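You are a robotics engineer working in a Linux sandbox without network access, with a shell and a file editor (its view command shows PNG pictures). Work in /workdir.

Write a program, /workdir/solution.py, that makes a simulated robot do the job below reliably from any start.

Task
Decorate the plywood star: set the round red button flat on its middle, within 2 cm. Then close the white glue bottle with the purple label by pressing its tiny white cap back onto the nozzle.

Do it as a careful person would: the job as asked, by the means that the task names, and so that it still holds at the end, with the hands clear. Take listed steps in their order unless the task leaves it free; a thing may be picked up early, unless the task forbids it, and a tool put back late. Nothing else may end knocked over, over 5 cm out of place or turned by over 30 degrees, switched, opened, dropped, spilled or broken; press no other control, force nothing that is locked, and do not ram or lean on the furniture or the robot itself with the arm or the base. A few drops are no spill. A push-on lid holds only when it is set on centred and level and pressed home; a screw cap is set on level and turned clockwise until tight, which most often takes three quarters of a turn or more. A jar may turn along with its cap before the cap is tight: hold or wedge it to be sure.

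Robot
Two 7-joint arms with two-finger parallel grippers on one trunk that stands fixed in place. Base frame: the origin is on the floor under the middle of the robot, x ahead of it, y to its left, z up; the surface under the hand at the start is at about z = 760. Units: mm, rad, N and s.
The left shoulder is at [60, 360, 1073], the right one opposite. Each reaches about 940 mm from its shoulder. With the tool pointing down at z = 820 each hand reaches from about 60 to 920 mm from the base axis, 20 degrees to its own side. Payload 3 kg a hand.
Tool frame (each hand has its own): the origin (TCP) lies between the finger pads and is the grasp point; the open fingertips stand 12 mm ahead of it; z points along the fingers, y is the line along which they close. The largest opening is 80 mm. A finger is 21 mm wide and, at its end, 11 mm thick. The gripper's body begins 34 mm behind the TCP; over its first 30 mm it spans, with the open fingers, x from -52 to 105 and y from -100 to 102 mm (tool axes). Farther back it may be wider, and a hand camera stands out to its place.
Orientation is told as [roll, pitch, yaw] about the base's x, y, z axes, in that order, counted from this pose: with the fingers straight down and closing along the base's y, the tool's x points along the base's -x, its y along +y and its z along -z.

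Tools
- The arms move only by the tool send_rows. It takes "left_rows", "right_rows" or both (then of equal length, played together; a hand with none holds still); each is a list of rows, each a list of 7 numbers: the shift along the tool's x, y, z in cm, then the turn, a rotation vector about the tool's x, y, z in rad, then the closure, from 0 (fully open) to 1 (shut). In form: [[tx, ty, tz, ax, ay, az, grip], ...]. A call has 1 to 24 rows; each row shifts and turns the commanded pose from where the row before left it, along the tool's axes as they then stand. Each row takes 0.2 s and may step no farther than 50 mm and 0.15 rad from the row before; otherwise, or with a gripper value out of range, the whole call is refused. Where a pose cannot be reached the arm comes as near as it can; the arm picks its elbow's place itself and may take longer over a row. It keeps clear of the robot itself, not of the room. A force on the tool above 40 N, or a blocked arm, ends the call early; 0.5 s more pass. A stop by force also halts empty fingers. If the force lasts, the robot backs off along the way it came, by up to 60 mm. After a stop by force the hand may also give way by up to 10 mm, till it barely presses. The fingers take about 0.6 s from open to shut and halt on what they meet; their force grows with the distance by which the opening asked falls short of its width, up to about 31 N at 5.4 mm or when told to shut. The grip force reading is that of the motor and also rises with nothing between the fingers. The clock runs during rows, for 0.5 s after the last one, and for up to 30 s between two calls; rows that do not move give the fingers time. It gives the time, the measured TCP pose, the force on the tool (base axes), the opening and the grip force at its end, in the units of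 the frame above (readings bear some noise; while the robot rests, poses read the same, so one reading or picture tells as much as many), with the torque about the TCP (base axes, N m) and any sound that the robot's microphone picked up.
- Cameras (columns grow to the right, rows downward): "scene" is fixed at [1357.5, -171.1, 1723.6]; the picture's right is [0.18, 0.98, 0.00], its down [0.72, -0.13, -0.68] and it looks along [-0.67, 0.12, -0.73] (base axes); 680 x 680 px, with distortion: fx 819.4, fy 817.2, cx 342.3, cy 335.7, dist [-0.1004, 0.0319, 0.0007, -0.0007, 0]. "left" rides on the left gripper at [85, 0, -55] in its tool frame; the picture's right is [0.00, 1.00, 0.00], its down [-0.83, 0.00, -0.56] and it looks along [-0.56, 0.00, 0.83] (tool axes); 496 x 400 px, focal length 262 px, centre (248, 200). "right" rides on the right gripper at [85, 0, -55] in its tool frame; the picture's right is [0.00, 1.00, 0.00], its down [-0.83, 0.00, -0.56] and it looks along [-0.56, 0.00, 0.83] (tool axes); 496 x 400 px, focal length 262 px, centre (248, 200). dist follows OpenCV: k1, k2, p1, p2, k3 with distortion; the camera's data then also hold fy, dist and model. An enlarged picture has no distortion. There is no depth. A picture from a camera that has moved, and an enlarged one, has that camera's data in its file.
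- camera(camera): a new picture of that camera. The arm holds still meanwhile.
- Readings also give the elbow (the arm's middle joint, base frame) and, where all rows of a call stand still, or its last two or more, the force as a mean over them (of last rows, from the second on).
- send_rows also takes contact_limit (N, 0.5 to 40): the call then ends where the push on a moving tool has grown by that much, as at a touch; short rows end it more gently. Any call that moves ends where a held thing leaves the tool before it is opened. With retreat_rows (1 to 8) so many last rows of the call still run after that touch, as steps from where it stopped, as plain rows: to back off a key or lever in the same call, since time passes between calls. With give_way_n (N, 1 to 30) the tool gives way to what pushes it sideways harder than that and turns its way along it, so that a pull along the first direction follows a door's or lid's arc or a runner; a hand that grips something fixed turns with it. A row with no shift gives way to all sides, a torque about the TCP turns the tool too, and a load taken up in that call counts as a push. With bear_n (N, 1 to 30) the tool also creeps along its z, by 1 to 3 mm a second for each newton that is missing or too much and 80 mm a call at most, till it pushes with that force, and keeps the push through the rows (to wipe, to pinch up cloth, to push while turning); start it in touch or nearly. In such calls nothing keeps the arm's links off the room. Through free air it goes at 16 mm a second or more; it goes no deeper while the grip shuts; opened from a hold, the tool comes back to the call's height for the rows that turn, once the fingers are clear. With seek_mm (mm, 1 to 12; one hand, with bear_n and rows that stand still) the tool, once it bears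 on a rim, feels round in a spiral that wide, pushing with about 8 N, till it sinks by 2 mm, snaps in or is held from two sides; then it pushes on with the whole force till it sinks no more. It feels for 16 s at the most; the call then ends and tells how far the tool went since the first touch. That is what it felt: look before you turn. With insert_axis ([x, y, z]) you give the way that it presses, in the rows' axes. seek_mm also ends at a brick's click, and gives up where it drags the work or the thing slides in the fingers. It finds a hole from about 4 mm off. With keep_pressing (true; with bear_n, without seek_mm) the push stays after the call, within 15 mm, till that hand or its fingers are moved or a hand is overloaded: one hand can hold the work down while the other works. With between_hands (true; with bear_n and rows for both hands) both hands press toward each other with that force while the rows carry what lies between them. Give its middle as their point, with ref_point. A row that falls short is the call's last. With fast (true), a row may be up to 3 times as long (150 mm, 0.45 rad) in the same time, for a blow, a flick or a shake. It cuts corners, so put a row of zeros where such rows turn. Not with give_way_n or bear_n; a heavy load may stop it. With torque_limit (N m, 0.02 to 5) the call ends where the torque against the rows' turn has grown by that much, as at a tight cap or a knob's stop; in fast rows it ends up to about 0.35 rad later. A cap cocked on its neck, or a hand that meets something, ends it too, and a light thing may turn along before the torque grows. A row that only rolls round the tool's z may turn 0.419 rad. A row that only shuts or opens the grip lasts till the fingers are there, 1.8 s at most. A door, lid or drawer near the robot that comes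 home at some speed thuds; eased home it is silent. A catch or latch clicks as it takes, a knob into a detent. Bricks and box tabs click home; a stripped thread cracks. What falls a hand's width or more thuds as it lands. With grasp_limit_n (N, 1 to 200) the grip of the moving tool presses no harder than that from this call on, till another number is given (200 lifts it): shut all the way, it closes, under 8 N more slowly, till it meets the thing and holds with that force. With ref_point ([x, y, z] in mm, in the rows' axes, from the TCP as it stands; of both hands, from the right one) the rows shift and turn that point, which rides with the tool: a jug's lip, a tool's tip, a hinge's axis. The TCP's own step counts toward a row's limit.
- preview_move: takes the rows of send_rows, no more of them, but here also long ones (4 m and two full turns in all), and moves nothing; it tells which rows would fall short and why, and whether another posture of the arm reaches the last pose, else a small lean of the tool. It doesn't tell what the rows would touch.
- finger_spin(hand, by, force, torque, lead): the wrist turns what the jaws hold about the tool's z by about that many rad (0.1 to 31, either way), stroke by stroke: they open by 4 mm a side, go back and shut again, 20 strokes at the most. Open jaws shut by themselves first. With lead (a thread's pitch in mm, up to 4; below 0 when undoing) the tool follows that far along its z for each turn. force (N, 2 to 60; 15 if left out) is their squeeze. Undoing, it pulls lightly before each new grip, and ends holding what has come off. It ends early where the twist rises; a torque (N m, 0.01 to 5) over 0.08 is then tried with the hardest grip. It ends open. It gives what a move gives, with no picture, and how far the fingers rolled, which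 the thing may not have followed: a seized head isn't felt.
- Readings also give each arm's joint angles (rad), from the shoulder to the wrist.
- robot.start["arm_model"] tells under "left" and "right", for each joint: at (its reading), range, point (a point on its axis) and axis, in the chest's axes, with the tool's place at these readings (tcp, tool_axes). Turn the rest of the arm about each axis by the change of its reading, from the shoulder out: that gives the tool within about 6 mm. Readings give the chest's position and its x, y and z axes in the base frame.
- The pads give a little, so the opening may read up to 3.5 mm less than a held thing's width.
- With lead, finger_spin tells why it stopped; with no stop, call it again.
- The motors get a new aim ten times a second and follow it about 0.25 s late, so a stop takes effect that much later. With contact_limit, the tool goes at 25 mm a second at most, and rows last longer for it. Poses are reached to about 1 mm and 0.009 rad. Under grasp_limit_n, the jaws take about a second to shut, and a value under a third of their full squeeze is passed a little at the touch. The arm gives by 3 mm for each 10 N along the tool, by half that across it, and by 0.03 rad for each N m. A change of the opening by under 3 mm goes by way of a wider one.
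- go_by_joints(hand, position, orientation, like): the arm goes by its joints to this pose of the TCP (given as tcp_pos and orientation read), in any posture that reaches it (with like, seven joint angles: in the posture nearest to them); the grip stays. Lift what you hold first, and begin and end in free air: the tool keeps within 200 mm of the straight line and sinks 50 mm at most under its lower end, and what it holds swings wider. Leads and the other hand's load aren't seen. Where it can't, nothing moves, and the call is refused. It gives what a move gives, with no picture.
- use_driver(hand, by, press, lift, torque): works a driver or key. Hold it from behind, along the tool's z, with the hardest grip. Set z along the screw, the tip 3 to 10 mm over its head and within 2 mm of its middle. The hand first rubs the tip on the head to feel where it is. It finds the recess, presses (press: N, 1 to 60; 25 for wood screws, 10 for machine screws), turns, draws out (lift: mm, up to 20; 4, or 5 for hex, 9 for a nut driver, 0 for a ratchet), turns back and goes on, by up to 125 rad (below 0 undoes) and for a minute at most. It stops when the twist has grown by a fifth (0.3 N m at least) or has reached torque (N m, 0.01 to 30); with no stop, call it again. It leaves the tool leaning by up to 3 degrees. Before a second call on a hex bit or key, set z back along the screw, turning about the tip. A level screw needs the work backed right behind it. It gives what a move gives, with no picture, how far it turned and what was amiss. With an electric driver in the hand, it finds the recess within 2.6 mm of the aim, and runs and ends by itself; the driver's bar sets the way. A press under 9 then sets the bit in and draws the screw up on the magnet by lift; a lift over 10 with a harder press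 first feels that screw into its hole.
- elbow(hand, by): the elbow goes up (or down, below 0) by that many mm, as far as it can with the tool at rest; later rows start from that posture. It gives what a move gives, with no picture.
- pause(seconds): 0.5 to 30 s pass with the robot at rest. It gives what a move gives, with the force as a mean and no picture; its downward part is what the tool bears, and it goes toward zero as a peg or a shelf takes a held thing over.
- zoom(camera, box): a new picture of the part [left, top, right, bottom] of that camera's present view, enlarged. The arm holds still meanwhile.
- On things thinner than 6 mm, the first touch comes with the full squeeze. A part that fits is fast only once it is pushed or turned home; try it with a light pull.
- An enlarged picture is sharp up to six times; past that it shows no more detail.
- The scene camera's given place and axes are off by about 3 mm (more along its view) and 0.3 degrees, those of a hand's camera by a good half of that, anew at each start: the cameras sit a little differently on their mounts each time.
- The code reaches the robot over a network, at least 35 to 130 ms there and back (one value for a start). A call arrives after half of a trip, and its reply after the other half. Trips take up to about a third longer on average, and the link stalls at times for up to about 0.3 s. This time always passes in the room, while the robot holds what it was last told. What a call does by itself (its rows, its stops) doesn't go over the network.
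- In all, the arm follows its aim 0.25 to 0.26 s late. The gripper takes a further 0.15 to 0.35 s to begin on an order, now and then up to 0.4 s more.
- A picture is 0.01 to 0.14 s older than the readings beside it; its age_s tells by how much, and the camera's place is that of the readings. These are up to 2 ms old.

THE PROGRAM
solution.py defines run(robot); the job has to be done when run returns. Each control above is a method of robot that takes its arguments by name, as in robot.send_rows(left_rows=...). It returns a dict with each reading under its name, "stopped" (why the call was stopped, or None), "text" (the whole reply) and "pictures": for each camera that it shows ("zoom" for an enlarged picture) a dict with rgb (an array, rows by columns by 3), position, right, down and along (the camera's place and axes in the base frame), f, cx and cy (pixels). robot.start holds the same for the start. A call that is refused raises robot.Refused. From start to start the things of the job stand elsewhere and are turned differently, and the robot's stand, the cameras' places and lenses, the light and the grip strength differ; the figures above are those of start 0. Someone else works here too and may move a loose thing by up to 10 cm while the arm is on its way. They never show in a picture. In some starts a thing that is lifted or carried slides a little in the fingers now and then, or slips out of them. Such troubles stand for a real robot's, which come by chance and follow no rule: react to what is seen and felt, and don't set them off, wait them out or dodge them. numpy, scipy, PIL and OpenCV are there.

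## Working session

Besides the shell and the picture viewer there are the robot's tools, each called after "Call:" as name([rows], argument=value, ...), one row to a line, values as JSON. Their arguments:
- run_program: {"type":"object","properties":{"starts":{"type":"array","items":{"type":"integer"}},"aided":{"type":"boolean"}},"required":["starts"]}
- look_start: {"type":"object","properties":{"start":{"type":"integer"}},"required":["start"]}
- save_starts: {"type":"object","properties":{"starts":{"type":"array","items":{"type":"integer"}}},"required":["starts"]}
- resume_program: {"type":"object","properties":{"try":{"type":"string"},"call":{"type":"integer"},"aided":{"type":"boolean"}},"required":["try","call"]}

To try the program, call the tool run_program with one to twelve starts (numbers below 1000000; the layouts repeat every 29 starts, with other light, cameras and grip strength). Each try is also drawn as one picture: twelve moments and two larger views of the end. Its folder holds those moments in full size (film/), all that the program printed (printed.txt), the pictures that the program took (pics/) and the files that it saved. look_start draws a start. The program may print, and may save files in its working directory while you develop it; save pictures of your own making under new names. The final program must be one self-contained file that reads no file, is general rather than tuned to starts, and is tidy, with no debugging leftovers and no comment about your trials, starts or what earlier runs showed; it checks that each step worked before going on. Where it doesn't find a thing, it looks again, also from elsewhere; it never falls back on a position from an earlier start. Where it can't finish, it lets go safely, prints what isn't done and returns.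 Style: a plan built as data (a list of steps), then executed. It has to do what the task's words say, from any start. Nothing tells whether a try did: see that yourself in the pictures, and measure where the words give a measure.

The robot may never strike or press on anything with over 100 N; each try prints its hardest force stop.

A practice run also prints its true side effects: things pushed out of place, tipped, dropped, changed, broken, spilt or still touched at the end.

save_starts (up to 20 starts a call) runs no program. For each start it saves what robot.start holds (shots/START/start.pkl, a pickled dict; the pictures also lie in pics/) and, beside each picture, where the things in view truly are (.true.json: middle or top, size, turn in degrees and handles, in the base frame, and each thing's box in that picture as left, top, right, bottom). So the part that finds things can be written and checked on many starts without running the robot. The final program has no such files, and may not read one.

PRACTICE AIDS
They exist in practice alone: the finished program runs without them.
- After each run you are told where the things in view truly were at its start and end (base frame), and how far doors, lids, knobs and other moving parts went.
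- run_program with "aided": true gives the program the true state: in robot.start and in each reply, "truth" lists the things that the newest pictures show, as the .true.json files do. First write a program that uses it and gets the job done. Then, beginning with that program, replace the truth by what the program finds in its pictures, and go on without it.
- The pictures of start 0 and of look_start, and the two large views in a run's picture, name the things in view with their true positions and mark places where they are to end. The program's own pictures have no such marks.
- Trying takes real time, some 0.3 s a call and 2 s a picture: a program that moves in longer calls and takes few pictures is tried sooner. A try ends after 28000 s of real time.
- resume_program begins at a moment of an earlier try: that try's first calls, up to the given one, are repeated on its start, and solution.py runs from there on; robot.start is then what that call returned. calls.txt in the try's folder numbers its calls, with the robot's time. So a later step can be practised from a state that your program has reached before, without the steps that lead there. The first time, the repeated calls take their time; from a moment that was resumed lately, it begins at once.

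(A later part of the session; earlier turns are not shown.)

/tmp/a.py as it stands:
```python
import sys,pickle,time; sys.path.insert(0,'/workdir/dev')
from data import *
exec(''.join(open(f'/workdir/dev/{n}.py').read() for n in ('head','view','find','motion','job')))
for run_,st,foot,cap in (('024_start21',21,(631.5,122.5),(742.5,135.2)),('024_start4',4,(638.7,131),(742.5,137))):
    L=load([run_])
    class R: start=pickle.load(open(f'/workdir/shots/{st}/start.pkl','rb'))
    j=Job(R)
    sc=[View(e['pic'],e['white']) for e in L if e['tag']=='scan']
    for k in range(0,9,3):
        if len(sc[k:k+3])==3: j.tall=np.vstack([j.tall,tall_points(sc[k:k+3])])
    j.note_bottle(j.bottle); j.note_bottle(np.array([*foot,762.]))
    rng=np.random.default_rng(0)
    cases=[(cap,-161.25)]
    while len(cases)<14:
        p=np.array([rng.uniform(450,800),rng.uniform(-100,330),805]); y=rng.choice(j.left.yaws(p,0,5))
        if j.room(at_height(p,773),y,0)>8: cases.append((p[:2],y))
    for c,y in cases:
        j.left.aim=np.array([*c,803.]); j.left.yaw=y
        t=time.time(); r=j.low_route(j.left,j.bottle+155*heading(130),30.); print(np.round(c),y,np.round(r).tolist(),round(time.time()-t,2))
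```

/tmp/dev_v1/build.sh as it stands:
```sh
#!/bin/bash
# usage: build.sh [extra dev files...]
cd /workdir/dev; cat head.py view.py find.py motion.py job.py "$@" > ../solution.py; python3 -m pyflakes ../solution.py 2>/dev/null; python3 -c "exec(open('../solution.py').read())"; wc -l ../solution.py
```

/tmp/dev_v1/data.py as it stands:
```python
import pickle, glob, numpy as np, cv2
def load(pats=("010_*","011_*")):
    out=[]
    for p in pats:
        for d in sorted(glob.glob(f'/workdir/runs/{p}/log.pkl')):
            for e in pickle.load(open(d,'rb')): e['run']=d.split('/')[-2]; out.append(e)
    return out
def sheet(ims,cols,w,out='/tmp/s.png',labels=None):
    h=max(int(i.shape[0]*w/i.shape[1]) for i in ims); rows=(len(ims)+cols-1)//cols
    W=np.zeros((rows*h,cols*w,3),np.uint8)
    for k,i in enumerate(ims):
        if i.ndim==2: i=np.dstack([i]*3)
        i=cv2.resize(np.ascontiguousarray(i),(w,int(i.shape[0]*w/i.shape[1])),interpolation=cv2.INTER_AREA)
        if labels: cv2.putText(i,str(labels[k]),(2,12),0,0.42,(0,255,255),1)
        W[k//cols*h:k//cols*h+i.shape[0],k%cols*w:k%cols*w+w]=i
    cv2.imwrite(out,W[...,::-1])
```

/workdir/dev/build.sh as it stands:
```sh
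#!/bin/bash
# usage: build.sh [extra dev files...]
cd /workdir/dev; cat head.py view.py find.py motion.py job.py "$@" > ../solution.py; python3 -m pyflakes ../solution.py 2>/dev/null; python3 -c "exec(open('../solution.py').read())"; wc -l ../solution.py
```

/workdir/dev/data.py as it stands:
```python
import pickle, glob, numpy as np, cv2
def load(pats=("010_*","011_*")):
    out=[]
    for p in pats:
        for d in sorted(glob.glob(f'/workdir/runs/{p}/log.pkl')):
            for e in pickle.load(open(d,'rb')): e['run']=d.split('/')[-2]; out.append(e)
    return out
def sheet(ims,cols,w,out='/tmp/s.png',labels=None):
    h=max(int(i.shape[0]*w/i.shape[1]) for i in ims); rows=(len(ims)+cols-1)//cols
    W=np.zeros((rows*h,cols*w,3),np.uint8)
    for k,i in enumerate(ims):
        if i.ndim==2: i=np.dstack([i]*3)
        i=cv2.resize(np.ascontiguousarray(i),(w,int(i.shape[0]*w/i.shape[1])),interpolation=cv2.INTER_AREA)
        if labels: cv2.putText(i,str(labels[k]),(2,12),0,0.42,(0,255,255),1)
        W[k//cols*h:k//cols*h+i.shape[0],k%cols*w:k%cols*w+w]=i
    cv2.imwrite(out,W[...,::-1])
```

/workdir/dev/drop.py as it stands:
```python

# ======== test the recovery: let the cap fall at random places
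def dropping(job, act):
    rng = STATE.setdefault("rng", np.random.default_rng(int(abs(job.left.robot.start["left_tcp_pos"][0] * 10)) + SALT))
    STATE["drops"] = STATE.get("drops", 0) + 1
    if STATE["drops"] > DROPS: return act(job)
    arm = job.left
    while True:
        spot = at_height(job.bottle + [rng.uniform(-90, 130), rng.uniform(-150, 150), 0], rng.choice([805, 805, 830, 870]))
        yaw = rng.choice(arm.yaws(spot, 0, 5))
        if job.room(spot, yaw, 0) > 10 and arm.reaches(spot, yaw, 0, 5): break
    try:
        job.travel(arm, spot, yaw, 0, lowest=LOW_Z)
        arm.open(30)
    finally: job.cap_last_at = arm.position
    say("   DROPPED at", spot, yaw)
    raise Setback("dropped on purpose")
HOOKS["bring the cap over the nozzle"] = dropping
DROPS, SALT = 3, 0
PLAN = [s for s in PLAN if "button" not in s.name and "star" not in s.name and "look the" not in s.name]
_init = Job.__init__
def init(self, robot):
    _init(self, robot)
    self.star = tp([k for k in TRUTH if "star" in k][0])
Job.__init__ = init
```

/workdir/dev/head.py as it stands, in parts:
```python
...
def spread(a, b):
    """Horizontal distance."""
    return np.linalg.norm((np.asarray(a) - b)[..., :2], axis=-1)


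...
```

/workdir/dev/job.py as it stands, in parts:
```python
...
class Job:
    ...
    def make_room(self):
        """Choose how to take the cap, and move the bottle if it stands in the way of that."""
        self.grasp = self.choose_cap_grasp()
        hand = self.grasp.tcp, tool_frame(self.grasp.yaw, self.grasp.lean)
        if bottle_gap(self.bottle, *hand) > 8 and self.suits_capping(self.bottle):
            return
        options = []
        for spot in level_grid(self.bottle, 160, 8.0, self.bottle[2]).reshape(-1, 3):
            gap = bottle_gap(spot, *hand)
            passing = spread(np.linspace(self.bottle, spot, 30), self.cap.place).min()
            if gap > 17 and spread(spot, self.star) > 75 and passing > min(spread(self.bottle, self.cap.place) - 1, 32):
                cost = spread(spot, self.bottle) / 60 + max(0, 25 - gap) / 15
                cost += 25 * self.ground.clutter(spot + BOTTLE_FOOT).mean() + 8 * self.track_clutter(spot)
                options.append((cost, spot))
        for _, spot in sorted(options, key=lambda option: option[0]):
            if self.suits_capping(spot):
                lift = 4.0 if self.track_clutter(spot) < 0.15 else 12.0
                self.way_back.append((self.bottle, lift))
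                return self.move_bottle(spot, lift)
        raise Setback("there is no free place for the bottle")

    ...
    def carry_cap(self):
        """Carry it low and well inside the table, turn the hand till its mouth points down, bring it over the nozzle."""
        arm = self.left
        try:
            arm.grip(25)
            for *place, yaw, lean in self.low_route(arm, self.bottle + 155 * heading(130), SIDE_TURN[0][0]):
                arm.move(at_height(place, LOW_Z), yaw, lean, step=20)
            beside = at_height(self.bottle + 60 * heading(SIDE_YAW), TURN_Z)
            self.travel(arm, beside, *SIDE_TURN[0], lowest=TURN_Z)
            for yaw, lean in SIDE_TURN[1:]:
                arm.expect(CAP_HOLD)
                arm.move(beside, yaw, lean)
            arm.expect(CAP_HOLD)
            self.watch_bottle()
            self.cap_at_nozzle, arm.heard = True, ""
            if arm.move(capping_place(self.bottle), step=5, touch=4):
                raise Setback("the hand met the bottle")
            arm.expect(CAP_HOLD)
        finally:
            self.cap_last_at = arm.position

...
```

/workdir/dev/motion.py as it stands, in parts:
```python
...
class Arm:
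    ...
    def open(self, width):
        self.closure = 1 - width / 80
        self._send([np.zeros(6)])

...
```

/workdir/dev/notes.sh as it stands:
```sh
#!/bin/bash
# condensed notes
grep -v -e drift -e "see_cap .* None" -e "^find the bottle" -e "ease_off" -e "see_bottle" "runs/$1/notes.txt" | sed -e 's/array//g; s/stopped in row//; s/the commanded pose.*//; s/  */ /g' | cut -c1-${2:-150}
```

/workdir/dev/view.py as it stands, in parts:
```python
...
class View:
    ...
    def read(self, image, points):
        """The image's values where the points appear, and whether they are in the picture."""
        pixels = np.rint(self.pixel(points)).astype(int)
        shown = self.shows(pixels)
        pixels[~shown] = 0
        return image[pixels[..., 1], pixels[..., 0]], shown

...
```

```bash
cd /workdir && sed -i 's/self.low_route(arm, self.bottle + 155 \* heading(130), SIDE_TURN\[0\]\[0\])/self.low_route(arm, self.bottle + 100 * heading(SIDE_YAW), SIDE_YAW - 180)/' dev/job.py && sed -i 's/j.bottle+155\*heading(130),30\./j.bottle+100*heading(105),-75./' /tmp/a.py && python3 /tmp/a.py
```

```text
[742. 135.] -161.25 [[674.0, 241.0, -104.0, 0.0], [606.0, 219.0, -75.0, 0.0]] 0.15
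[456. 250.] -205 [[531.0, 234.0, -75.0, 0.0], [606.0, 219.0, -75.0, 0.0]] 0.02
[640. 302.] 20 [[623.0, 293.0, -43.0, 0.0], [606.0, 219.0, -75.0, 0.0]] 0.06
[736. -99.] -110 [] 2.68
[462. 214.] 50 [[534.0, 216.0, -33.0, 0.0], [606.0, 219.0, -75.0, 0.0]] 0.03
[511. 271.] -205 [[527.0, 245.0, -75.0, 0.0], [606.0, 219.0, -75.0, 0.0]] 0.05
[460. -47.] -245 [[469.0, 182.0, -75.0, 0.0], [606.0, 219.0, -75.0, 0.0]] 1.14
[584. 329.] 45 [[595.0, 274.0, -35.0, 0.0], [606.0, 219.0, -75.0, 0.0]] 0.05
[762.  -2.] -5 [] 2.24
[479. 258.] -20 [[543.0, 239.0, -20.0, 0.0], [606.0, 219.0, -75.0, 0.0]] 0.02
[725.   3.] 20 [] 2.33
[470.  45.] 35 [[538.0, 196.0, -38.0, 0.0], [606.0, 219.0, -75.0, 0.0]] 0.34
[503.  94.] 50 [[522.0, 188.0, 8.0, 0.0], [606.0, 219.0, -75.0, 0.0]] 0.18
[531. -78.] 5 [[504.0, 167.0, 5.0, 0.0], [606.0, 219.0, -75.0, 0.0]] 1.11
[742. 137.] -161.25 [[710.0, 246.0, -104.0, 0.0], [613.0, 228.0, -75.0, 0.0]] 0.17
[673.  16.] -130 [] 2.28
[456. 250.] -205 [[534.0, 239.0, -75.0, 0.0], [613.0, 228.0, -75.0, 0.0]] 0.01
[640. 302.] 20 [[627.0, 297.0, -43.0, 0.0], [613.0, 228.0, -75.0, 0.0]] 0.03
[736. -99.] -110 [] 2.18
[462. 214.] 50 [[537.0, 221.0, 8.0, 0.0], [613.0, 228.0, -75.0, 0.0]] 0.01
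[511. 271.] -205 [[530.0, 249.0, -75.0, 0.0], [613.0, 228.0, -75.0, 0.0]] 0.04
[460. -47.] -245 [[472.0, 187.0, -75.0, 0.0], [613.0, 228.0, -75.0, 0.0]] 0.89
[584. 329.] 45 [[599.0, 278.0, -35.0, 0.0], [613.0, 228.0, -75.0, 0.0]] 0.02
[762.  -2.] -5 [] 1.87
[479. 258.] -20 [[546.0, 243.0, -20.0, 0.0], [613.0, 228.0, -75.0, 0.0]] 0.02
[725.   3.] 20 [] 2.17
[470.  45.] 35 [[542.0, 200.0, -2.0, 0.0], [613.0, 228.0, -75.0, 0.0]] 0.24
[503.  94.] 50 [[526.0, 193.0, 8.0, 0.0], [613.0, 228.0, -75.0, 0.0]] 0.13
```

```bash
cd /workdir && dev/build.sh debug.py
```

```text
1544 ../solution.py
```

Call:
run_program(starts=[21,19,23,16], aided=true)

```text
start 21: the program ran to its end; ended at 389 s after 231 calls; force stops 0; side effects: none; picture: runs/025_start21/film.png
truly, at the start (base frame, mm): button middle [679.0, -130.0, 762.0], turned -137.0 degrees; plywood star middle [749.0, 20.0, 763.0], turned -32.0 degrees; glue bottle middle [719.0, 129.0, 823.0], turned 60.0 degrees; elf right lower leg middle [561.0, 254.0, 763.0], turned to 0.0 degrees (shut 0.0, open 45.0); cutting mat middle [550.0, 250.0, 761.0], turned -90.0 degrees; elf left lower leg middle [530.0, 349.0, 763.0], turned to -0.0 degrees (shut 0.0, open -45.0); elf right thigh middle [616.0, 279.0, 763.0], turned to 0.0 degrees (shut 0.0, open 40.0); elf left thigh middle [595.0, 351.0, 763.0], turned to -0.0 degrees (shut 0.0, open -40.0); white card middle [559.0, 106.0, 762.0]; pick-up tool middle [562.0, 90.0, 768.0], turned -20.0 degrees; elf right forearm middle [698.0, 242.0, 763.0], turned to 0.0 degrees (shut 0.0, open 80.0); stud pot lid middle [572.0, -189.0, 764.0], turned -90.0 degrees; stud pot middle [522.0, -134.0, 769.0], turned -90.0 degrees; pick-up tool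 cap middle [544.0, 40.0, 768.0], turned -20.0 degrees; gift tag middle [570.0, -285.0, 761.0], turned -84.0 degrees; elf right upper arm middle [731.0, 287.0, 763.0], turned to 0.0 degrees (shut 0.0, open 60.0)
truly, at the end (base frame, mm): button middle [746.0, 17.0, 767.0], turned 143.0 degrees; plywood star middle [749.0, 20.0, 763.0], turned -32.0 degrees; glue bottle middle [719.0, 134.0, 823.0], turned 61.0 degrees; embossing folder middle [584.0, -430.0, 822.0], turned to -0.0 degrees (shut 0.0, open 100.0); press bed middle [595.0, -430.0, 816.0], slid to 0.0 (shut 0.0, open 172.0); ball stylus middle [426.0, 558.0, 767.0], turned -128.0 degrees; eraser middle [360.0, -540.0, 766.0], turned -20.0 degrees; pencil middle [295.0, -430.0, 764.0], turned -82.0 degrees; press crank middle [680.0, -454.0, 848.0], turned to 0.0 degrees (shut 0.0, open 1080.0); elf left lower leg middle [530.0, 349.0, 763.0], turned to -0.0 degrees (shut 0.0, open -45.0); elf left thigh middle [595.0, 351.0, 763.0], turned to -0.0 degrees (shut 0.0, open -40.0); embossing press middle [680.0, -430.0, 818.0], turned -90.0 degrees; gift tag middle [570.0, -285.0, 761.0], turned -84.0 degrees; elf left forearm middle [654.0, 436.0, 763.0], turned to -0.0 degrees (shut 0.0, open -80.0); cutting mat middle [550.0, 250.0, 761.0], turned -90.0 degrees; elf right lower leg middle [561.0, 254.0, 763.0], turned to 0.0 degrees (shut 0.0, open 45.0)
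truly, parts that move: elf right lower leg turns from 0 (shut) to 45 (open) degrees: 0 at the start, 0 to 0 on the way, 0 at the end; elf left lower leg turns from 0 (shut) to -45 (open) degrees: -0 at the start, -0 to -0 on the way, -0 at the end; elf right thigh turns from 0 (shut) to 40 (open) degrees: 0 at the start, 0 to 0 on the way, 0 at the end; elf left thigh turns from 0 (shut) to -40 (open) degrees: -0 at the start, -0 to -0 on the way, -0 at the end; elf right forearm turns from 0 (shut) to 80 (open) degrees: 0 at the start, 0 to 0 on the way, 0 at the end; elf right upper arm turns from 0 (shut) to 60 (open) degrees: 0 at the start, 0 to 0 on the way, 0 at the end; elf left forearm turns from 0 (shut) to -80 (open) degrees: -0 at the start, -0 to -0 on the way, -0 at the end; embossing folder turns from 0 (shut) to 100 (open) degrees: -0 at the start, -0 to -0 on the way, -0 at the end
Could not bring the cap over the nozzle: stopped in row 16 (left hand): the held thing left the tool; the commanded pose is now the measured one.
The button lies on the star.
The glue bottle is closed.

start 19: the program ran to its end; ended at 374 s after 234 calls; force stops 0; side effects: none; picture: runs/025_start19/film.png
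truly, at the start (base frame, mm): button middle [661.0, -131.0, 762.0], turned -25.0 degrees; plywood star middle [738.0, 28.0, 763.0], turned 96.0 degrees; glue bottle middle [719.0, 179.0, 823.0], turned 60.0 degrees; cutting mat middle [550.0, 300.0, 761.0], turned -90.0 degrees; elf right lower leg middle [561.0, 304.0, 763.0], turned to 0.0 degrees (shut 0.0, open 45.0); elf left lower leg middle [530.0, 399.0, 763.0], turned to -0.0 degrees (shut 0.0, open -45.0); white card middle [559.0, 156.0, 762.0]; pick-up tool middle [562.0, 140.0, 768.0], turned -20.0 degrees; elf right thigh middle [616.0, 329.0, 763.0], turned to 0.0 degrees (shut 0.0, open 40.0); postal scale tare button middle [751.0, -205.0, 779.0], slid to -0.0 (shut 0.0, open 2.0); stud pot lid middle [572.0, -139.0, 764.0], turned -90.0 degrees; elf left thigh middle [595.0, 401.0, 763.0], turned to -0.0 degrees (shut 0.0, open -40.0); gift tag middle [675.0, -235.0, 761.0], turned -94.0 degrees; pick-up tool cap middle [544.0, 90.0, 768.0], turned -20.0 degrees; press crank middle [680.0, -404.0, 848.0], turned to 0.0 degrees (shut 0.0, open 1080.0); gift tag middle [570.0, -235.0, 761.0], turned -84.0 degrees
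truly, at the end (base frame, mm): button middle [742.0, 27.0, 767.0], turned -40.0 degrees; plywood star middle [738.0, 28.0, 763.0], turned 96.0 degrees; glue bottle middle [714.0, 176.0, 823.0], turned 63.0 degrees; embossing folder middle [584.0, -380.0, 822.0], turned to -0.0 degrees (shut 0.0, open 100.0); press bed middle [595.0, -380.0, 816.0], slid to 0.0 (shut 0.0, open 172.0); eraser middle [360.0, -490.0, 766.0], turned -20.0 degrees; elf left lower leg middle [530.0, 399.0, 763.0], turned to -0.0 degrees (shut 0.0, open -45.0); press crank middle [680.0, -404.0, 848.0], turned to 0.0 degrees (shut 0.0, open 1080.0); pencil middle [295.0, -380.0, 764.0], turned -82.0 degrees; elf left thigh middle [595.0, 401.0, 763.0], turned to -0.0 degrees (shut 0.0, open -40.0); cutting mat middle [550.0, 300.0, 761.0], turned -90.0 degrees; elf right lower leg middle [561.0, 304.0, 763.0], turned to 0.0 degrees (shut 0.0, open 45.0); embossing press middle [680.0, -380.0, 818.0], turned -90.0 degrees; elf right thigh middle [616.0, 329.0, 763.0], turned to 0.0 degrees (shut 0.0, open 40.0); elf left forearm middle [654.0, 486.0, 763.0], turned to -0.0 degrees (shut 0.0, open -80.0); gift tag middle [570.0, -235.0, 761.0], turned -84.0 degrees
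truly, parts that move: elf right lower leg turns from 0 (shut) to 45 (open) degrees: 0 at the start, 0 to 0 on the way, 0 at the end; elf left lower leg turns from 0 (shut) to -45 (open) degrees: -0 at the start, -0 to -0 on the way, -0 at the end; elf right thigh turns from 0 (shut) to 40 (open) degrees: 0 at the start, 0 to 0 on the way, 0 at the end; postal scale tare button slides from 0 (shut) to 2 (open) mm: -0 at the start, -0 to -0 on the way, -0 at the end; elf left thigh turns from 0 (shut) to -40 (open) degrees: -0 at the start, -0 to -0 on the way, -0 at the end; press crank turns from 0 (shut) to 1080 (open) degrees: 0 at the start, 0 to 0 on the way, 0 at the end; embossing folder turns from 0 (shut) to 100 (open) degrees: -0 at the start, -0 to -0 on the way, -0 at the end; press bed slides from 0 (shut) to 172 (open) mm: 0 at the start, 0 to 0 on the way, 0 at the end
Could not pick up the button: the button is not where it was.
Could not bring the cap over the nozzle: stopped in row 9 (left hand): the held thing left the tool; the commanded pose is now the measured one.
Could not bring the cap over the nozzle: stopped in row 3 (left hand): the held thing left the tool; the commanded pose is now the measured one.
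The button lies on the star.
The glue bottle is closed.

start 23: the program ran to its end; ended at 231 s after 151 calls; force stops 0; side effects: none; picture: runs/025_start23/film.png
truly, at the start (base frame, mm): button middle [694.0, -140.0, 762.0], turned -49.0 degrees; plywood star middle [734.0, -42.0, 763.0], turned -97.0 degrees; glue bottle middle [719.0, 129.0, 823.0], turned 60.0 degrees; elf right lower leg middle [561.0, 254.0, 763.0], turned to 0.0 degrees (shut 0.0, open 45.0); elf right thigh middle [616.0, 279.0, 763.0], turned to 0.0 degrees (shut 0.0, open 40.0); cutting mat middle [550.0, 250.0, 761.0], turned -90.0 degrees; elf right forearm middle [698.0, 242.0, 763.0], turned to 0.0 degrees (shut 0.0, open 80.0); elf left thigh middle [595.0, 351.0, 763.0], turned to -0.0 degrees (shut 0.0, open -40.0); elf left lower leg middle [530.0, 349.0, 763.0], turned to -0.0 degrees (shut 0.0, open -45.0); elf right upper arm middle [731.0, 287.0, 763.0], turned to 0.0 degrees (shut 0.0, open 60.0); white card middle [559.0, 106.0, 762.0]; pick-up tool middle [562.0, 90.0, 768.0], turned -20.0 degrees; glue cap middle [742.0, 136.0, 766.0], turned -70.0 degrees; elf left upper arm middle [704.0, 409.0, 763.0], turned to 0.0 degrees (shut 0.0, open -60.0); elf left forearm middle [654.0, 436.0, 763.0], turned to -0.0 degrees (shut 0.0, open -80.0); paper elf middle [752.0, 358.0, 764.0], turned -90.0 degrees
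truly, at the end (base frame, mm): button middle [732.0, -41.0, 767.0], turned -43.0 degrees; plywood star middle [734.0, -42.0, 763.0], turned -97.0 degrees; glue bottle middle [718.0, 129.0, 823.0], turned 60.0 degrees; embossing folder middle [584.0, -430.0, 822.0], turned to -0.0 degrees (shut 0.0, open 100.0); press bed middle [595.0, -430.0, 816.0], slid to 0.0 (shut 0.0, open 172.0); eraser middle [360.0, -540.0, 766.0], turned -20.0 degrees; ball stylus middle [426.0, 558.0, 767.0], turned -128.0 degrees; pencil middle [295.0, -430.0, 764.0], turned -82.0 degrees; press crank middle [680.0, -454.0, 848.0], turned to 0.0 degrees (shut 0.0, open 1080.0); elf left lower leg middle [530.0, 349.0, 763.0], turned to -0.0 degrees (shut 0.0, open -45.0); elf left thigh middle [595.0, 351.0, 763.0], turned to -0.0 degrees (shut 0.0, open -40.0); embossing press middle [680.0, -430.0, 818.0], turned -90.0 degrees; gift tag middle [570.0, -285.0, 761.0], turned -84.0 degrees; elf left forearm middle [654.0, 436.0, 763.0], turned to -0.0 degrees (shut 0.0, open -80.0); cutting mat middle [550.0, 250.0, 761.0], turned -90.0 degrees; elf right lower leg middle [561.0, 254.0, 763.0], turned to 0.0 degrees (shut 0.0, open 45.0)
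truly, parts that move: elf right lower leg turns from 0 (shut) to 45 (open) degrees: 0 at the start, 0 to 0 on the way, 0 at the end; elf right thigh turns from 0 (shut) to 40 (open) degrees: 0 at the start, 0 to 0 on the way, 0 at the end; elf right forearm turns from 0 (shut) to 80 (open) degrees: 0 at the start, 0 to 0 on the way, 0 at the end; elf left thigh turns from 0 (shut) to -40 (open) degrees: -0 at the start, -0 to -0 on the way, -0 at the end; elf left lower leg turns from 0 (shut) to -45 (open) degrees: -0 at the start, -0 to -0 on the way, -0 at the end; elf right upper arm turns from 0 (shut) to 60 (open) degrees: 0 at the start, 0 to 0 on the way, 0 at the end; elf left upper arm turns from 0 (shut) to -60 (open) degrees: 0 at the start, 0 to 0 on the way, 0 at the end; elf left forearm turns from 0 (shut) to -80 (open) degrees: -0 at the start, -0 to -0 on the way, -0 at the end
The button lies on the star.
The glue bottle is closed.

start 16: the program ran to its end; ended at 241 s after 151 calls; force stops 0; side effects: none; picture: runs/025_start16/film.png
truly, at the start (base frame, mm): button middle [647.0, -221.0, 762.0], turned 144.0 degrees; plywood star middle [757.0, -83.0, 763.0], turned -32.0 degrees; glue bottle middle [719.0, 79.0, 823.0], turned 60.0 degrees; elf left thigh middle [595.0, 301.0, 763.0], turned to -0.0 degrees (shut 0.0, open -40.0); elf right thigh middle [616.0, 229.0, 763.0], turned to 0.0 degrees (shut 0.0, open 40.0); elf left lower leg middle [530.0, 299.0, 763.0], turned to -0.0 degrees (shut 0.0, open -45.0); elf right lower leg middle [561.0, 204.0, 763.0], turned to 0.0 degrees (shut 0.0, open 45.0); cutting mat middle [550.0, 200.0, 761.0], turned -90.0 degrees; elf left forearm middle [654.0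, 386.0, 763.0], turned to -0.0 degrees (shut 0.0, open -80.0); elf left upper arm middle [704.0, 359.0, 763.0], turned to 0.0 degrees (shut 0.0, open -60.0); elf right forearm middle [698.0, 192.0, 763.0], turned to 0.0 degrees (shut 0.0, open 80.0); elf right upper arm middle [731.0, 237.0, 763.0], turned to 0.0 degrees (shut 0.0, open 60.0); paper elf middle [752.0, 308.0, 764.0], turned -90.0 degrees; stud pot middle [522.0, -184.0, 769.0], turned -90.0 degrees; stud pot lid middle [572.0, -239.0, 764.0], turned -90.0 degrees; gift tag middle [570.0, -335.0, 761.0], turned -84.0 degrees
truly, at the end (base frame, mm): button middle [753.0, -86.0, 767.0], turned 124.0 degrees; plywood star middle [757.0, -82.0, 763.0], turned -32.0 degrees; glue bottle middle [718.0, 78.0, 823.0], turned 60.0 degrees; embossing folder middle [584.0, -480.0, 822.0], turned to -0.0 degrees (shut 0.0, open 100.0); press bed middle [595.0, -480.0, 816.0], slid to 0.0 (shut 0.0, open 172.0); ball stylus middle [426.0, 508.0, 767.0], turned -128.0 degrees; pencil middle [295.0, -480.0, 764.0], turned -82.0 degrees; press crank middle [680.0, -504.0, 848.0], turned to 0.0 degrees (shut 0.0, open 1080.0); eraser middle [360.0, -590.0, 766.0], turned -20.0 degrees; rhinestone middle [538.0, 594.0, 764.0], turned -10.0 degrees; gift tag middle [570.0, -335.0, 761.0], turned -84.0 degrees; elf left lower leg middle [530.0, 299.0, 763.0], turned to -0.0 degrees (shut 0.0, open -45.0); rhinestone middle [539.0, 618.0, 764.0], turned -50.0 degrees; gem tray middle [520.0, 630.0, 764.0], turned -86.0 degrees; embossing press middle [680.0, -480.0, 818.0], turned -90.0 degrees; elf left thigh middle [595.0, 301.0, 763.0], turned to -0.0 degrees (shut 0.0, open -40.0)
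truly, parts that move: elf left thigh turns from 0 (shut) to -40 (open) degrees: -0 at the start, -0 to -0 on the way, -0 at the end; elf right thigh turns from 0 (shut) to 40 (open) degrees: 0 at the start, 0 to 0 on the way, 0 at the end; elf left lower leg turns from 0 (shut) to -45 (open) degrees: -0 at the start, -0 to -0 on the way, -0 at the end; elf right lower leg turns from 0 (shut) to 45 (open) degrees: 0 at the start, 0 to 0 on the way, 0 at the end; elf left forearm turns from 0 (shut) to -80 (open) degrees: -0 at the start, -0 to -0 on the way, -0 at the end; elf left upper arm turns from 0 (shut) to -60 (open) degrees: 0 at the start, 0 to 0 on the way, 0 at the end; elf right forearm turns from 0 (shut) to 80 (open) degrees: 0 at the start, 0 to 0 on the way, 0 at the end; elf right upper arm turns from 0 (shut) to 60 (open) degrees: 0 at the start, 0 to 0 on the way, 0 at the end
The button lies on the star.
The glue bottle is closed.
```

```bash
cd /workdir; for s in 21 19; do echo == $s; dev/notes.sh 025_start$s 150 | sed -n '/^find the cap/,$p' | grep -v -e "^ grip" -e feel_down; done; grep -h -e cap_height -e "push_down" runs/025_start{23,16}/notes.txt
```

```text
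== 21
find the cap [call 52, t=83.8]
 see_cap [741.7 134.5 767. ] (([741.2, 134.2, 766.2]), ([0.9, 0.3, 0. ]), 0.88) true [742. 136. 766.]
make room beside the cap [call 64, t=102.0]
 choose_cap_grasp [741.2 134.2 773. ] -161.25 0 True
 carry_bottle [648.2 107.1 762. ] [649.3 106.1 762. ]
pick up the cap [call 77, t=126.5]
 hover_over_cap False [742.5 135. 766.2] 0.89 true [742. 136. 766.]
bring the cap over the nozzle [call 90, t=151.7]
 low_route [[ 715. 233. -103.8 0. ]
 [ 624.4 202.4 -75. 0. ]]
heard thud
 stop 16 (left hand): the held thing left the tool; the comma [634.7 163.8 910. ] [634.9 163.3 909.8] [-0.9, -0.1, -1.0] 0.00
 SETBACK 16 (left hand): the held thing left the tool; 
find the cap [call 101, t=170.2]
 see_cap [631.9 164.3 767. ] (([634.9, 166.6, 766.2]), ([1. , 0.3, 0. ]), 0.62) true [633. 167. 767.]
make room beside the cap [call 113, t=191.0]
 choose_cap_grasp [634.9 166.6 773. ] -165.00 0 True
 carry_bottle [729.4 115.6 762. ] [729. 116.2 762. ]
pick up the cap [call 126, t=216.5]
 hover_over_cap True [633.1 165.6 766.2] 0.56 true [633. 167. 767.]
 choose_cap_grasp [633.1 165.6 773. ] 15.00 0 True
 hover_over_cap False [633.1 169.3 766.2] 0.66 true [633. 167. 767.]
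bring the cap over the nozzle [call 150, t=259.6]
 low_route [[636.7 222.9 -15. 0. ]
 [704.3 213. -75. 0. ]]
press the cap on [call 161, t=284.5]
 measure_cap rel [ 1.9 2.9 142.9] true [ 3. -2. 145.] tilt -3.83 score 0.51 intool [-1.7 -0.9 5. ]
 measure_cap rel [ 0.9 -2.7 144.5] true [ 1. -3. 145.] tilt -0.07 score 0.60 intool [-0.1 1.2 11.8]
 measure_cap rel [ -0.6 -0.4 142.9] true [ -1. -1. 144.] tilt -0.06 score 0.58 intool [-0.4 1.6 11.8]
 stop 20 (left hand): the force on the tool changed by as muc [726. 126.8 873.9] [726.3 127. 880.6] [0.2, 0.1, 1.8] 8.30
heard snap
 stop 18 (left hand): the force on the tool changed by as muc [726. 126.8 872.1] [726.7 127.1 879.2] [-0.3, 0.0, 2.3] 8.30
 push_down True [726.7 127.6 879.3] 880.39
make sure that the cap is home [call 185, t=315.9]
 cap_height -1.25 true [729. 118. 880.] [729. 118. 823.]
put the bottle back [call 189, t=317.6]
 carry_bottle [649.4 107.6 762. ] [650.1 107.5 762. ]
 carry_bottle [649.4 107.6 762. ] [650.9 107.5 762. ]
 carry_bottle [720.2 131.1 762. ] [722. 130.7 762. ]
look the work over [call 228, t=382.7]
take the hands clear [call 230, t=385.0]
== 19
find the cap [call 65, t=94.6]
 see_cap [742.1 185.3 767. ] (([740.8, 186.1, 766.2]), ([0.9, 0.3, 0. ]), 0.88) true [742. 186. 766.]
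make room beside the cap [call 77, t=113.3]
 choose_cap_grasp [740.8 186.1 773. ] -161.25 0 True
 carry_bottle [686.5 90.5 762. ] [687.5 90.5 762. ]
pick up the cap [call 90, t=136.2]
 hover_over_cap False [741.6 186.6 766.2] 0.96 true [742. 186. 766.]
bring the cap over the nozzle [call 106, t=161.6]
 low_route [[ 700.7 219.1 -132.5 0. ]
 [ 661. 187.3 -75. 0. ]]
 stop 9 (left hand): the held thing left the tool; the comman [661. 187.3 805. ] [662. 189. 804.1] [0.5, 0.0, -1.2] 0.80
 SETBACK 9 (left hand): the held thing left the tool; 
find the cap [call 115, t=175.8]
 see_cap [678. 212. 767.] (([677.8, 212.8, 766.2]), ([0.1, 1. , 0. ]), 0.84) true [680. 213. 767.]
make room beside the cap [call 127, t=194.3]
 choose_cap_grasp [677.8 212.8 773. ] -97.50 0 True
pick up the cap [call 127, t=194.3]
 hover_over_cap False [679.2 211.5 766.2] 0.90 true [680. 213. 767.]
bring the cap over the nozzle [call 140, t=220.8]
 low_route [[670.6 198.5 -97.5 0. ]
 [662.3 185.3 -75. 0. ]]
 stop 3 (left hand): the held thing left the tool; the comman [672.6 146.6 910. ] [663.7 181. 909.4] [-0.4, -0.7, 0.1] 0.60
 SETBACK 3 (left hand): the held thing left the tool; 
find the cap [call 151, t=234.9]
 see_cap [668.7 188. 767. ] (([669.7, 188.2, 766.2]), ([-0.3, 1. , 0. ]), 0.92) true [671. 189. 767.]
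make room beside the cap [call 163, t=253.9]
 choose_cap_grasp [669.7 188.2 773. ] -75.00 0 True
pick up the cap [call 163, t=253.9]
 hover_over_cap False [671.5 187.5 766.2] 0.93 true [671. 189. 767.]
bring the cap over the nozzle [call 180, t=284.4]
 low_route [[666.4 186.9 -75. 0. ]
 [662.5 186.6 -75. 0. ]]
press the cap on [call 191, t=306.6]
 measure_cap rel [ 4.6 0.9 143. ] true [ 6. -4. 147.] tilt 22.29 score 0.48 intool [-2. -2.2 5. ]
 measure_cap rel [ 1. -4.9 145.6] true [ 1. -5. 146.] tilt -0.21 score 0.60 intool [ 1.2 -0.3 9.3]
 measure_cap rel [ -0.1 0.6 143.4] true [ 0. 1. 144.] tilt -0.21 score 0.60 intool [ 1.5 -0.3 8.4]
 stop 21 (left hand): the force on the tool changed by as muc [684.4 98.8 872. ] [686.4 97.8 879. ] [0.5, -0.4, 2.4] 8.30
heard snap
 stop 18 (left hand): the force on the tool changed by as muc [684.4 98.8 870.2] [686.4 97.8 877.8] [0.0, 0.1, 4.2] 8.30
 push_down True [686.2 97.8 877.9] 878.53
make sure that the cap is home [call 211, t=336.6]
 cap_height -1.25 true [688. 90. 880.] [688. 90. 823.]
put the bottle back [call 215, t=338.2]
 carry_bottle [718.5 178.5 762. ] [719.2 179.2 762. ]
look the work over [call 231, t=367.6]
take the hands clear [call 233, t=369.6]
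    push_down True [692.3  45.  879.6] 882.00
    cap_height -1.75 true [693.  41. 880.] [693.  41. 823.]
    push_down True [683.7  -0.1 878.9] 879.73
    cap_height -1.50 true [688. -10. 880.] [688. -10. 823.]
```

```bash
cd /workdir && python3 - <<'E'
p='dev/job.py'; s=open(p).read()
s=s.replace("cost = spread(spot, self.bottle) / 60 + max(0, 25 - gap) / 15\n","cost = spread(spot, self.bottle) / 60 + spread(spot, self.left.shoulder) / 100 + max(0, 25 - gap) / 15\n")
open(p,'w').write(s)
p='dev/drop.py'; s=open(p).read()
s=s.replace("job.bottle + [rng.uniform(-90, 130), rng.uniform(-150, 150), 0], rng.choice([805, 805, 830, 870]))","HOME[0] + [rng.uniform(-210, 30), rng.uniform(-20, 190), 0], rng.choice([805, 805, 910]))")
s=s.replace("    arm = job.left\n","    arm = job.left\n    HOME = [job.way_back[0][0]]\n")
open(p,'w').write(s)
E
dev/build.sh debug.py drop.py
```

```text
1570 ../solution.py
```

Call:
run_program(starts=[30,31,32,34], aided=true)

```text
start 30: the program ran to its end; ended at 347 s after 210 calls; force stops 0; side effects: none; picture: runs/026_start30/film.png
truly, at the start (base frame, mm): button middle [660.0, -201.0, 762.0], turned -124.0 degrees; plywood star middle [708.0, -23.0, 763.0], turned -111.0 degrees; glue bottle middle [719.0, 129.0, 823.0], turned 60.0 degrees; stud pot lid middle [572.0, -189.0, 764.0], turned -90.0 degrees; stud pot middle [522.0, -134.0, 769.0], turned -90.0 degrees; gift tag middle [570.0, -285.0, 761.0], turned -84.0 degrees; tweezers leaf middle [558.0, -23.0, 767.0], turned to -0.0 degrees (shut 0.0, open 5.0); tweezers middle [558.0, -14.0, 767.0], turned -35.0 degrees; cutting mat middle [550.0, 250.0, 761.0], turned -90.0 degrees; elf right lower leg middle [561.0, 254.0, 763.0],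 turned to 0.0 degrees (shut 0.0, open 45.0); gift tag middle [675.0, -285.0, 761.0], turned -94.0 degrees; pick-up tool middle [562.0, 90.0, 768.0], turned -20.0 degrees; white card middle [559.0, 106.0, 762.0]; postal scale tare button middle [751.0, -255.0, 779.0], slid to -0.0 (shut 0.0, open 2.0); embossing folder middle [584.0, -430.0, 822.0], turned to -0.0 degrees (shut 0.0, open 100.0); pick-up tool cap middle [544.0, 40.0, 768.0], turned -20.0 degrees
truly, at the end (base frame, mm): button middle [660.0, -201.0, 762.0], turned -124.0 degrees; plywood star middle [708.0, -23.0, 763.0], turned -111.0 degrees; glue bottle middle [721.0, 126.0, 823.0], turned 60.0 degrees; embossing folder middle [584.0, -430.0, 822.0], turned to -0.0 degrees (shut 0.0, open 100.0); press bed middle [595.0, -430.0, 816.0], slid to 0.0 (shut 0.0, open 172.0); eraser middle [360.0, -540.0, 766.0], turned -20.0 degrees; pencil middle [295.0, -430.0, 764.0], turned -82.0 degrees; elf left lower leg middle [530.0, 349.0, 763.0], turned to -0.8 degrees (shut 0.0, open -45.0); press crank middle [680.0, -454.0, 848.0], turned to 0.0 degrees (shut 0.0, open 1080.0); elf left thigh middle [595.0, 351.0, 763.0], turned to -0.1 degrees (shut 0.0, open -40.0); embossing press middle [680.0, -430.0, 818.0], turned -90.0 degrees; gift tag middle [570.0, -285.0, 761.0], turned -84.0 degrees; elf left forearm middle [653.0, 436.0, 763.0], turned to 0.0 degrees (shut 0.0, open -80.0); cutting mat middle [550.0, 250.0, 761.0], turned -90.0 degrees; elf right lower leg middle [561.0, 254.0, 763.0], turned to -0.4 degrees (shut 0.0, open 45.0); elf right thigh middle [616.0, 279.0, 763.0], turned to -0.1 degrees (shut 0.0, open 40.0)
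truly, parts that move: tweezers leaf turns from 0 (shut) to 5 (open) degrees: -0 at the start, -0 to -0 on the way, -0 at the end; elf right lower leg turns from 0 (shut) to 45 (open) degrees: 0 at the start, -0.4 to 0 on the way, -0.4 at the end; postal scale tare button slides from 0 (shut) to 2 (open) mm: -0 at the start, -0 to -0 on the way, -0 at the end; embossing folder turns from 0 (shut) to 100 (open) degrees: -0 at the start, -0 to -0 on the way, -0 at the end; press bed slides from 0 (shut) to 172 (open) mm: 0 at the start, 0 to 0 on the way, 0 at the end; press crank turns from 0 (shut) to 1080 (open) degrees: 0 at the start, 0 to 0 on the way, 0 at the end; elf right thigh turns from 0 (shut) to 40 (open) degrees: 0 at the start, -0.1 to 0 on the way, -0.1 at the end; elf right forearm turns from 0 (shut) to 80 (open) degrees: 0 at the start, 0 to 0 on the way, 0 at the end
Could not bring the cap over the nozzle: dropped on purpose.
Could not bring the cap over the nozzle: dropped on purpose.
Could not bring the cap over the nozzle: dropped on purpose.
Not done: the button is not set on the star.
The glue bottle is closed.

start 31: the program ran to its end; ended at 491 s after 278 calls; force stops 0; side effects: none; picture: runs/026_start31/film.png
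truly, at the start (base frame, mm): button middle [601.0, -241.0, 762.0], turned -135.0 degrees; plywood star middle [705.0, -26.0, 763.0], turned 13.0 degrees; glue bottle middle [669.0, 129.0, 823.0], turned 60.0 degrees; stud pot lid middle [522.0, -189.0, 764.0], turned -90.0 degrees; gift tag middle [520.0, -285.0, 761.0], turned -84.0 degrees; stud pot middle [472.0, -134.0, 769.0], turned -90.0 degrees; gift tag middle [625.0, -285.0, 761.0], turned -94.0 degrees; embossing folder middle [534.0, -430.0, 822.0], turned to -0.0 degrees (shut 0.0, open 100.0); press bed middle [545.0, -430.0, 816.0], slid to 0.0 (shut 0.0, open 172.0); postal scale tare button middle [701.0, -255.0, 779.0], slid to -0.0 (shut 0.0, open 2.0); press crank middle [630.0, -454.0, 848.0], turned to 0.0 degrees (shut 0.0, open 1080.0); embossing press middle [630.0, -430.0, 818.0], turned -90.0 degrees; tweezers leaf middle [508.0, -23.0, 767.0], turned to -0.0 degrees (shut 0.0, open 5.0); elf left thigh middle [545.0, 351.0, 763.0], turned to -0.0 degrees (shut 0.0, open -40.0); elf right thigh middle [566.0, 279.0, 763.0], turned to 0.0 degrees (shut 0.0, open 40.0); tweezers middle [508.0, -14.0, 767.0], turned -35.0 degrees
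truly, at the end (base frame, mm): button middle [601.0, -241.0, 762.0], turned -135.0 degrees; plywood star middle [705.0, -26.0, 763.0], turned 13.0 degrees; glue bottle middle [666.0, 128.0, 823.0], turned 60.0 degrees; embossing folder middle [534.0, -430.0, 822.0], turned to -0.0 degrees (shut 0.0, open 100.0); press bed middle [545.0, -430.0, 816.0], slid to 0.0 (shut 0.0, open 172.0); press crank middle [630.0, -454.0, 848.0], turned to 0.0 degrees (shut 0.0, open 1080.0); elf left lower leg middle [480.0, 349.0, 763.0], turned to -0.0 degrees (shut 0.0, open -45.0); ball stylus middle [376.0, 558.0, 767.0], turned -128.0 degrees; eraser middle [310.0, -540.0, 766.0], turned -20.0 degrees; embossing press middle [630.0, -430.0, 818.0], turned -90.0 degrees; elf left thigh middle [545.0, 351.0, 763.0], turned to 0.0 degrees (shut 0.0, open -40.0); elf left forearm middle [604.0, 436.0, 763.0], turned to 0.0 degrees (shut 0.0, open -80.0); pencil middle [245.0, -430.0, 764.0], turned -82.0 degrees; gift tag middle [520.0, -285.0, 761.0], turned -84.0 degrees; elf right lower leg middle [511.0, 254.0, 763.0], turned to 0.0 degrees (shut 0.0, open 45.0); cutting mat middle [500.0, 250.0, 761.0], turned -90.0 degrees
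truly, parts that move: embossing folder turns from 0 (shut) to 100 (open) degrees: -0 at the start, -0 to -0 on the way, -0 at the end; press bed slides from 0 (shut) to 172 (open) mm: 0 at the start, 0 to 0 on the way, 0 at the end; postal scale tare button slides from 0 (shut) to 2 (open) mm: -0 at the start, -0 to -0 on the way, -0 at the end; press crank turns from 0 (shut) to 1080 (open) degrees: 0 at the start, 0 to 0 on the way, 0 at the end; tweezers leaf turns from 0 (shut) to 5 (open) degrees: -0 at the start, -0 to -0 on the way, -0 at the end; elf left thigh turns from 0 (shut) to -40 (open) degrees: -0 at the start, -0 to -0 on the way, 0 at the end; elf right thigh turns from 0 (shut) to 40 (open) degrees: 0 at the start, 0 to 0 on the way, -0 at the end; elf left lower leg turns from 0 (shut) to -45 (open) degrees: -0 at the start, -0 to -0 on the way, -0 at the end
Could not bring the cap over the nozzle: stopped in row 13 (left hand): the held thing left the tool; the commanded pose is now the measured one.
Could not pick up the cap: the cap has to be laid down and taken again.
Could not bring the cap over the nozzle: stopped in row 5 (left hand): the held thing left the tool; the commanded pose is now the measured one.
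Could not bring the cap over the nozzle: dropped on purpose.
Not done: the button is not set on the star.
The glue bottle is closed.

start 32: the program ran to its end; ended at 1102 s after 650 calls; force stops 0; side effects: none; picture: runs/026_start32/film.png
truly, at the start (base frame, mm): button middle [459.0, -170.0, 762.0], turned -125.0 degrees; plywood star middle [751.0, -7.0, 763.0], turned -94.0 degrees; glue bottle middle [719.0, 129.0, 823.0], turned 60.0 degrees; postal scale tare button middle [751.0, -255.0, 779.0], slid to -0.0 (shut 0.0, open 2.0); gift tag middle [675.0, -285.0, 761.0], turned -94.0 degrees; stud pot lid middle [572.0, -189.0, 764.0], turned -90.0 degrees; gift tag middle [570.0, -285.0, 761.0], turned -84.0 degrees; press crank middle [680.0, -454.0, 848.0], turned to 0.0 degrees (shut 0.0, open 1080.0); stud pot middle [522.0, -134.0, 769.0], turned -90.0 degrees; postal scale middle [837.0, -200.0, 769.0], turned -90.0 degrees; embossing folder middle [584.0, -430.0, 822.0], turned to -0.0 degrees (shut 0.0, open 100.0); press bed middle [595.0, -430.0, 816.0], slid to 0.0 (shut 0.0, open 172.0); embossing press middle [680.0, -430.0, 818.0], turned -90.0 degrees; elf left lower leg middle [530.0, 349.0, 763.0], turned to -0.0 degrees (shut 0.0, open -45.0); cutting mat middle [550.0, 250.0, 761.0], turned -90.0 degrees; elf right lower leg middle [561.0, 254.0, 763.0], turned to 0.0 degrees (shut 0.0, open 45.0)
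truly, at the end (base frame, mm): button middle [459.0, -170.0, 762.0], turned -125.0 degrees; plywood star middle [751.0, -7.0, 763.0], turned -94.0 degrees; glue bottle middle [723.0, 132.0, 823.0], turned 61.0 degrees; embossing folder middle [584.0, -430.0, 822.0], turned to -0.0 degrees (shut 0.0, open 100.0); press bed middle [595.0, -430.0, 816.0], slid to 0.0 (shut 0.0, open 172.0); eraser middle [360.0, -540.0, 766.0], turned -20.0 degrees; press crank middle [680.0, -454.0, 848.0], turned to 0.0 degrees (shut 0.0, open 1080.0); pencil middle [295.0, -430.0, 764.0], turned -82.0 degrees; elf left lower leg middle [530.0, 349.0, 763.0], turned to -0.0 degrees (shut 0.0, open -45.0); elf left thigh middle [595.0, 351.0, 763.0], turned to 0.0 degrees (shut 0.0, open -40.0); embossing press middle [680.0, -430.0, 818.0], turned -90.0 degrees; gift tag middle [570.0, -285.0, 761.0], turned -84.0 degrees; elf left forearm middle [654.0, 436.0, 763.0], turned to 0.0 degrees (shut 0.0, open -80.0); cutting mat middle [550.0, 250.0, 761.0], turned -90.0 degrees; elf right lower leg middle [561.0, 254.0, 763.0], turned to 0.0 degrees (shut 0.0, open 45.0); elf right thigh middle [616.0, 279.0, 763.0], turned to -0.0 degrees (shut 0.0, open 40.0)
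truly, parts that move: postal scale tare button slides from 0 (shut) to 2 (open) mm: -0 at the start, -0 to -0 on the way, -0 at the end; press crank turns from 0 (shut) to 1080 (open) degrees: 0 at the start, 0 to 0 on the way, 0 at the end; embossing folder turns from 0 (shut) to 100 (open) degrees: -0 at the start, -0 to -0 on the way, -0 at the end; press bed slides from 0 (shut) to 172 (open) mm: 0 at the start, 0 to 0 on the way, 0 at the end; elf left lower leg turns from 0 (shut) to -45 (open) degrees: -0 at the start, -0 to -0 on the way, -0 at the end; elf right lower leg turns from 0 (shut) to 45 (open) degrees: 0 at the start, 0 to 0 on the way, 0 at the end; elf left thigh turns from 0 (shut) to -40 (open) degrees: -0 at the start, -0 to -0 on the way, 0 at the end; elf right thigh turns from 0 (shut) to 40 (open) degrees: 0 at the start, 0 to 0 on the way, -0 at the end
Could not bring the cap over the nozzle: dropped on purpose.
Could not pick up the cap: what looked like the cap does not look so from close by.
Could not pick up the cap: what looked like the cap does not look so from close by.
Could not find the cap: the cap is nowhere to be seen.
Could not pick up the cap: what looked like the cap does not look so from close by.
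Could not find the cap: the cap is nowhere to be seen.
Could not pick up the cap: the cap has to be laid down and taken again.
Could not pick up the cap: what looked like the cap does not look so from close by.
Could not find the cap: the cap is nowhere to be seen.
Could not pick up the cap: what looked like the cap does not look so from close by.
Could not find the cap: the cap is nowhere to be seen.
Giving up on the step: find the cap.
Not done: the button is not set on the star.
Not done: the glue bottle is not closed.

start 34: the program ran to its end; ended at 531 s after 302 calls; force stops 0; side effects: pickup tool was pushed out of place; glue bottle/cap was dropped, not set down; picture: runs/026_start34/film.png
truly, at the start (base frame, mm): button middle [589.0, -145.0, 762.0], turned -37.0 degrees; plywood star middle [766.0, -43.0, 763.0], turned -100.0 degrees; glue bottle middle [719.0, 129.0, 823.0], turned 60.0 degrees; stud pot lid middle [572.0, -189.0, 764.0], turned -90.0 degrees; stud pot middle [522.0, -134.0, 769.0], turned -90.0 degrees; gift tag middle [570.0, -285.0, 761.0], turned -84.0 degrees; elf right thigh middle [616.0, 279.0, 763.0], turned to 0.0 degrees (shut 0.0, open 40.0); embossing folder middle [584.0, -430.0, 822.0], turned to -0.0 degrees (shut 0.0, open 100.0); elf right forearm middle [698.0, 242.0, 763.0], turned to 0.0 degrees (shut 0.0, open 80.0); elf right lower leg middle [561.0, 254.0, 763.0], turned to 0.0 degrees (shut 0.0, open 45.0); press bed middle [595.0, -430.0, 816.0], slid to 0.0 (shut 0.0, open 172.0); cutting mat middle [550.0, 250.0, 761.0], turned -90.0 degrees; elf right upper arm middle [731.0, 287.0, 763.0], turned to 0.0 degrees (shut 0.0, open 60.0); elf left thigh middle [595.0, 351.0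, 763.0], turned to -0.0 degrees (shut 0.0, open -40.0); gift tag middle [675.0, -285.0, 761.0], turned -94.0 degrees; glue cap middle [742.0, 136.0, 766.0], turned -70.0 degrees
truly, at the end (base frame, mm): button middle [589.0, -145.0, 762.0], turned -37.0 degrees; plywood star middle [766.0, -43.0, 763.0], turned -100.0 degrees; glue bottle middle [718.0, 130.0, 823.0], turned 60.0 degrees; embossing folder middle [584.0, -430.0, 822.0], turned to -0.0 degrees (shut 0.0, open 100.0); press bed middle [595.0, -430.0, 816.0], slid to 0.0 (shut 0.0, open 172.0); ball stylus middle [426.0, 558.0, 767.0], turned -128.0 degrees; eraser middle [360.0, -540.0, 766.0], turned -20.0 degrees; press crank middle [680.0, -454.0, 848.0], turned to 0.0 degrees (shut 0.0, open 1080.0); pencil middle [295.0, -430.0, 764.0], turned -82.0 degrees; elf left lower leg middle [530.0, 348.0, 763.0], turned to 0.0 degrees (shut 0.0, open -45.0); elf left thigh middle [595.0, 351.0, 763.0], turned to -0.0 degrees (shut 0.0, open -40.0); embossing press middle [680.0, -430.0, 818.0], turned -90.0 degrees; gift tag middle [570.0, -285.0, 761.0], turned -84.0 degrees; elf left forearm middle [654.0, 436.0, 763.0], turned to -0.0 degrees (shut 0.0, open -80.0); cutting mat middle [550.0, 250.0, 761.0], turned -90.0 degrees; elf right lower leg middle [561.0, 254.0, 763.0], turned to 0.1 degrees (shut 0.0, open 45.0)
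truly, parts that move: elf right thigh turns from 0 (shut) to 40 (open) degrees: 0 at the start, -0.1 to 0.2 on the way, -0.1 at the end; embossing folder turns from 0 (shut) to 100 (open) degrees: -0 at the start, -0 to -0 on the way, -0 at the end; elf right forearm turns from 0 (shut) to 80 (open) degrees: 0 at the start, 0 to 0.1 on the way, 0.1 at the end; elf right lower leg turns from 0 (shut) to 45 (open) degrees: 0 at the start, 0 to 0.1 on the way, 0.1 at the end; press bed slides from 0 (shut) to 172 (open) mm: 0 at the start, 0 to 0 on the way, 0 at the end; elf right upper arm turns from 0 (shut) to 60 (open) degrees: 0 at the start, -0.1 to 0.1 on the way, -0.1 at the end; elf left thigh turns from 0 (shut) to -40 (open) degrees: -0 at the start, -0 to 0.1 on the way, -0 at the end; press crank turns from 0 (shut) to 1080 (open) degrees: 0 at the start, 0 to 0 on the way, 0 at the end
Could not bring the cap over the nozzle: dropped on purpose.
Could not bring the cap over the nozzle: dropped on purpose.
Could not bring the cap over the nozzle: dropped on purpose.
Could not press the cap on: the nozzle is not under the cap.
Not done: the button is not set on the star.
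The glue bottle is closed.
```

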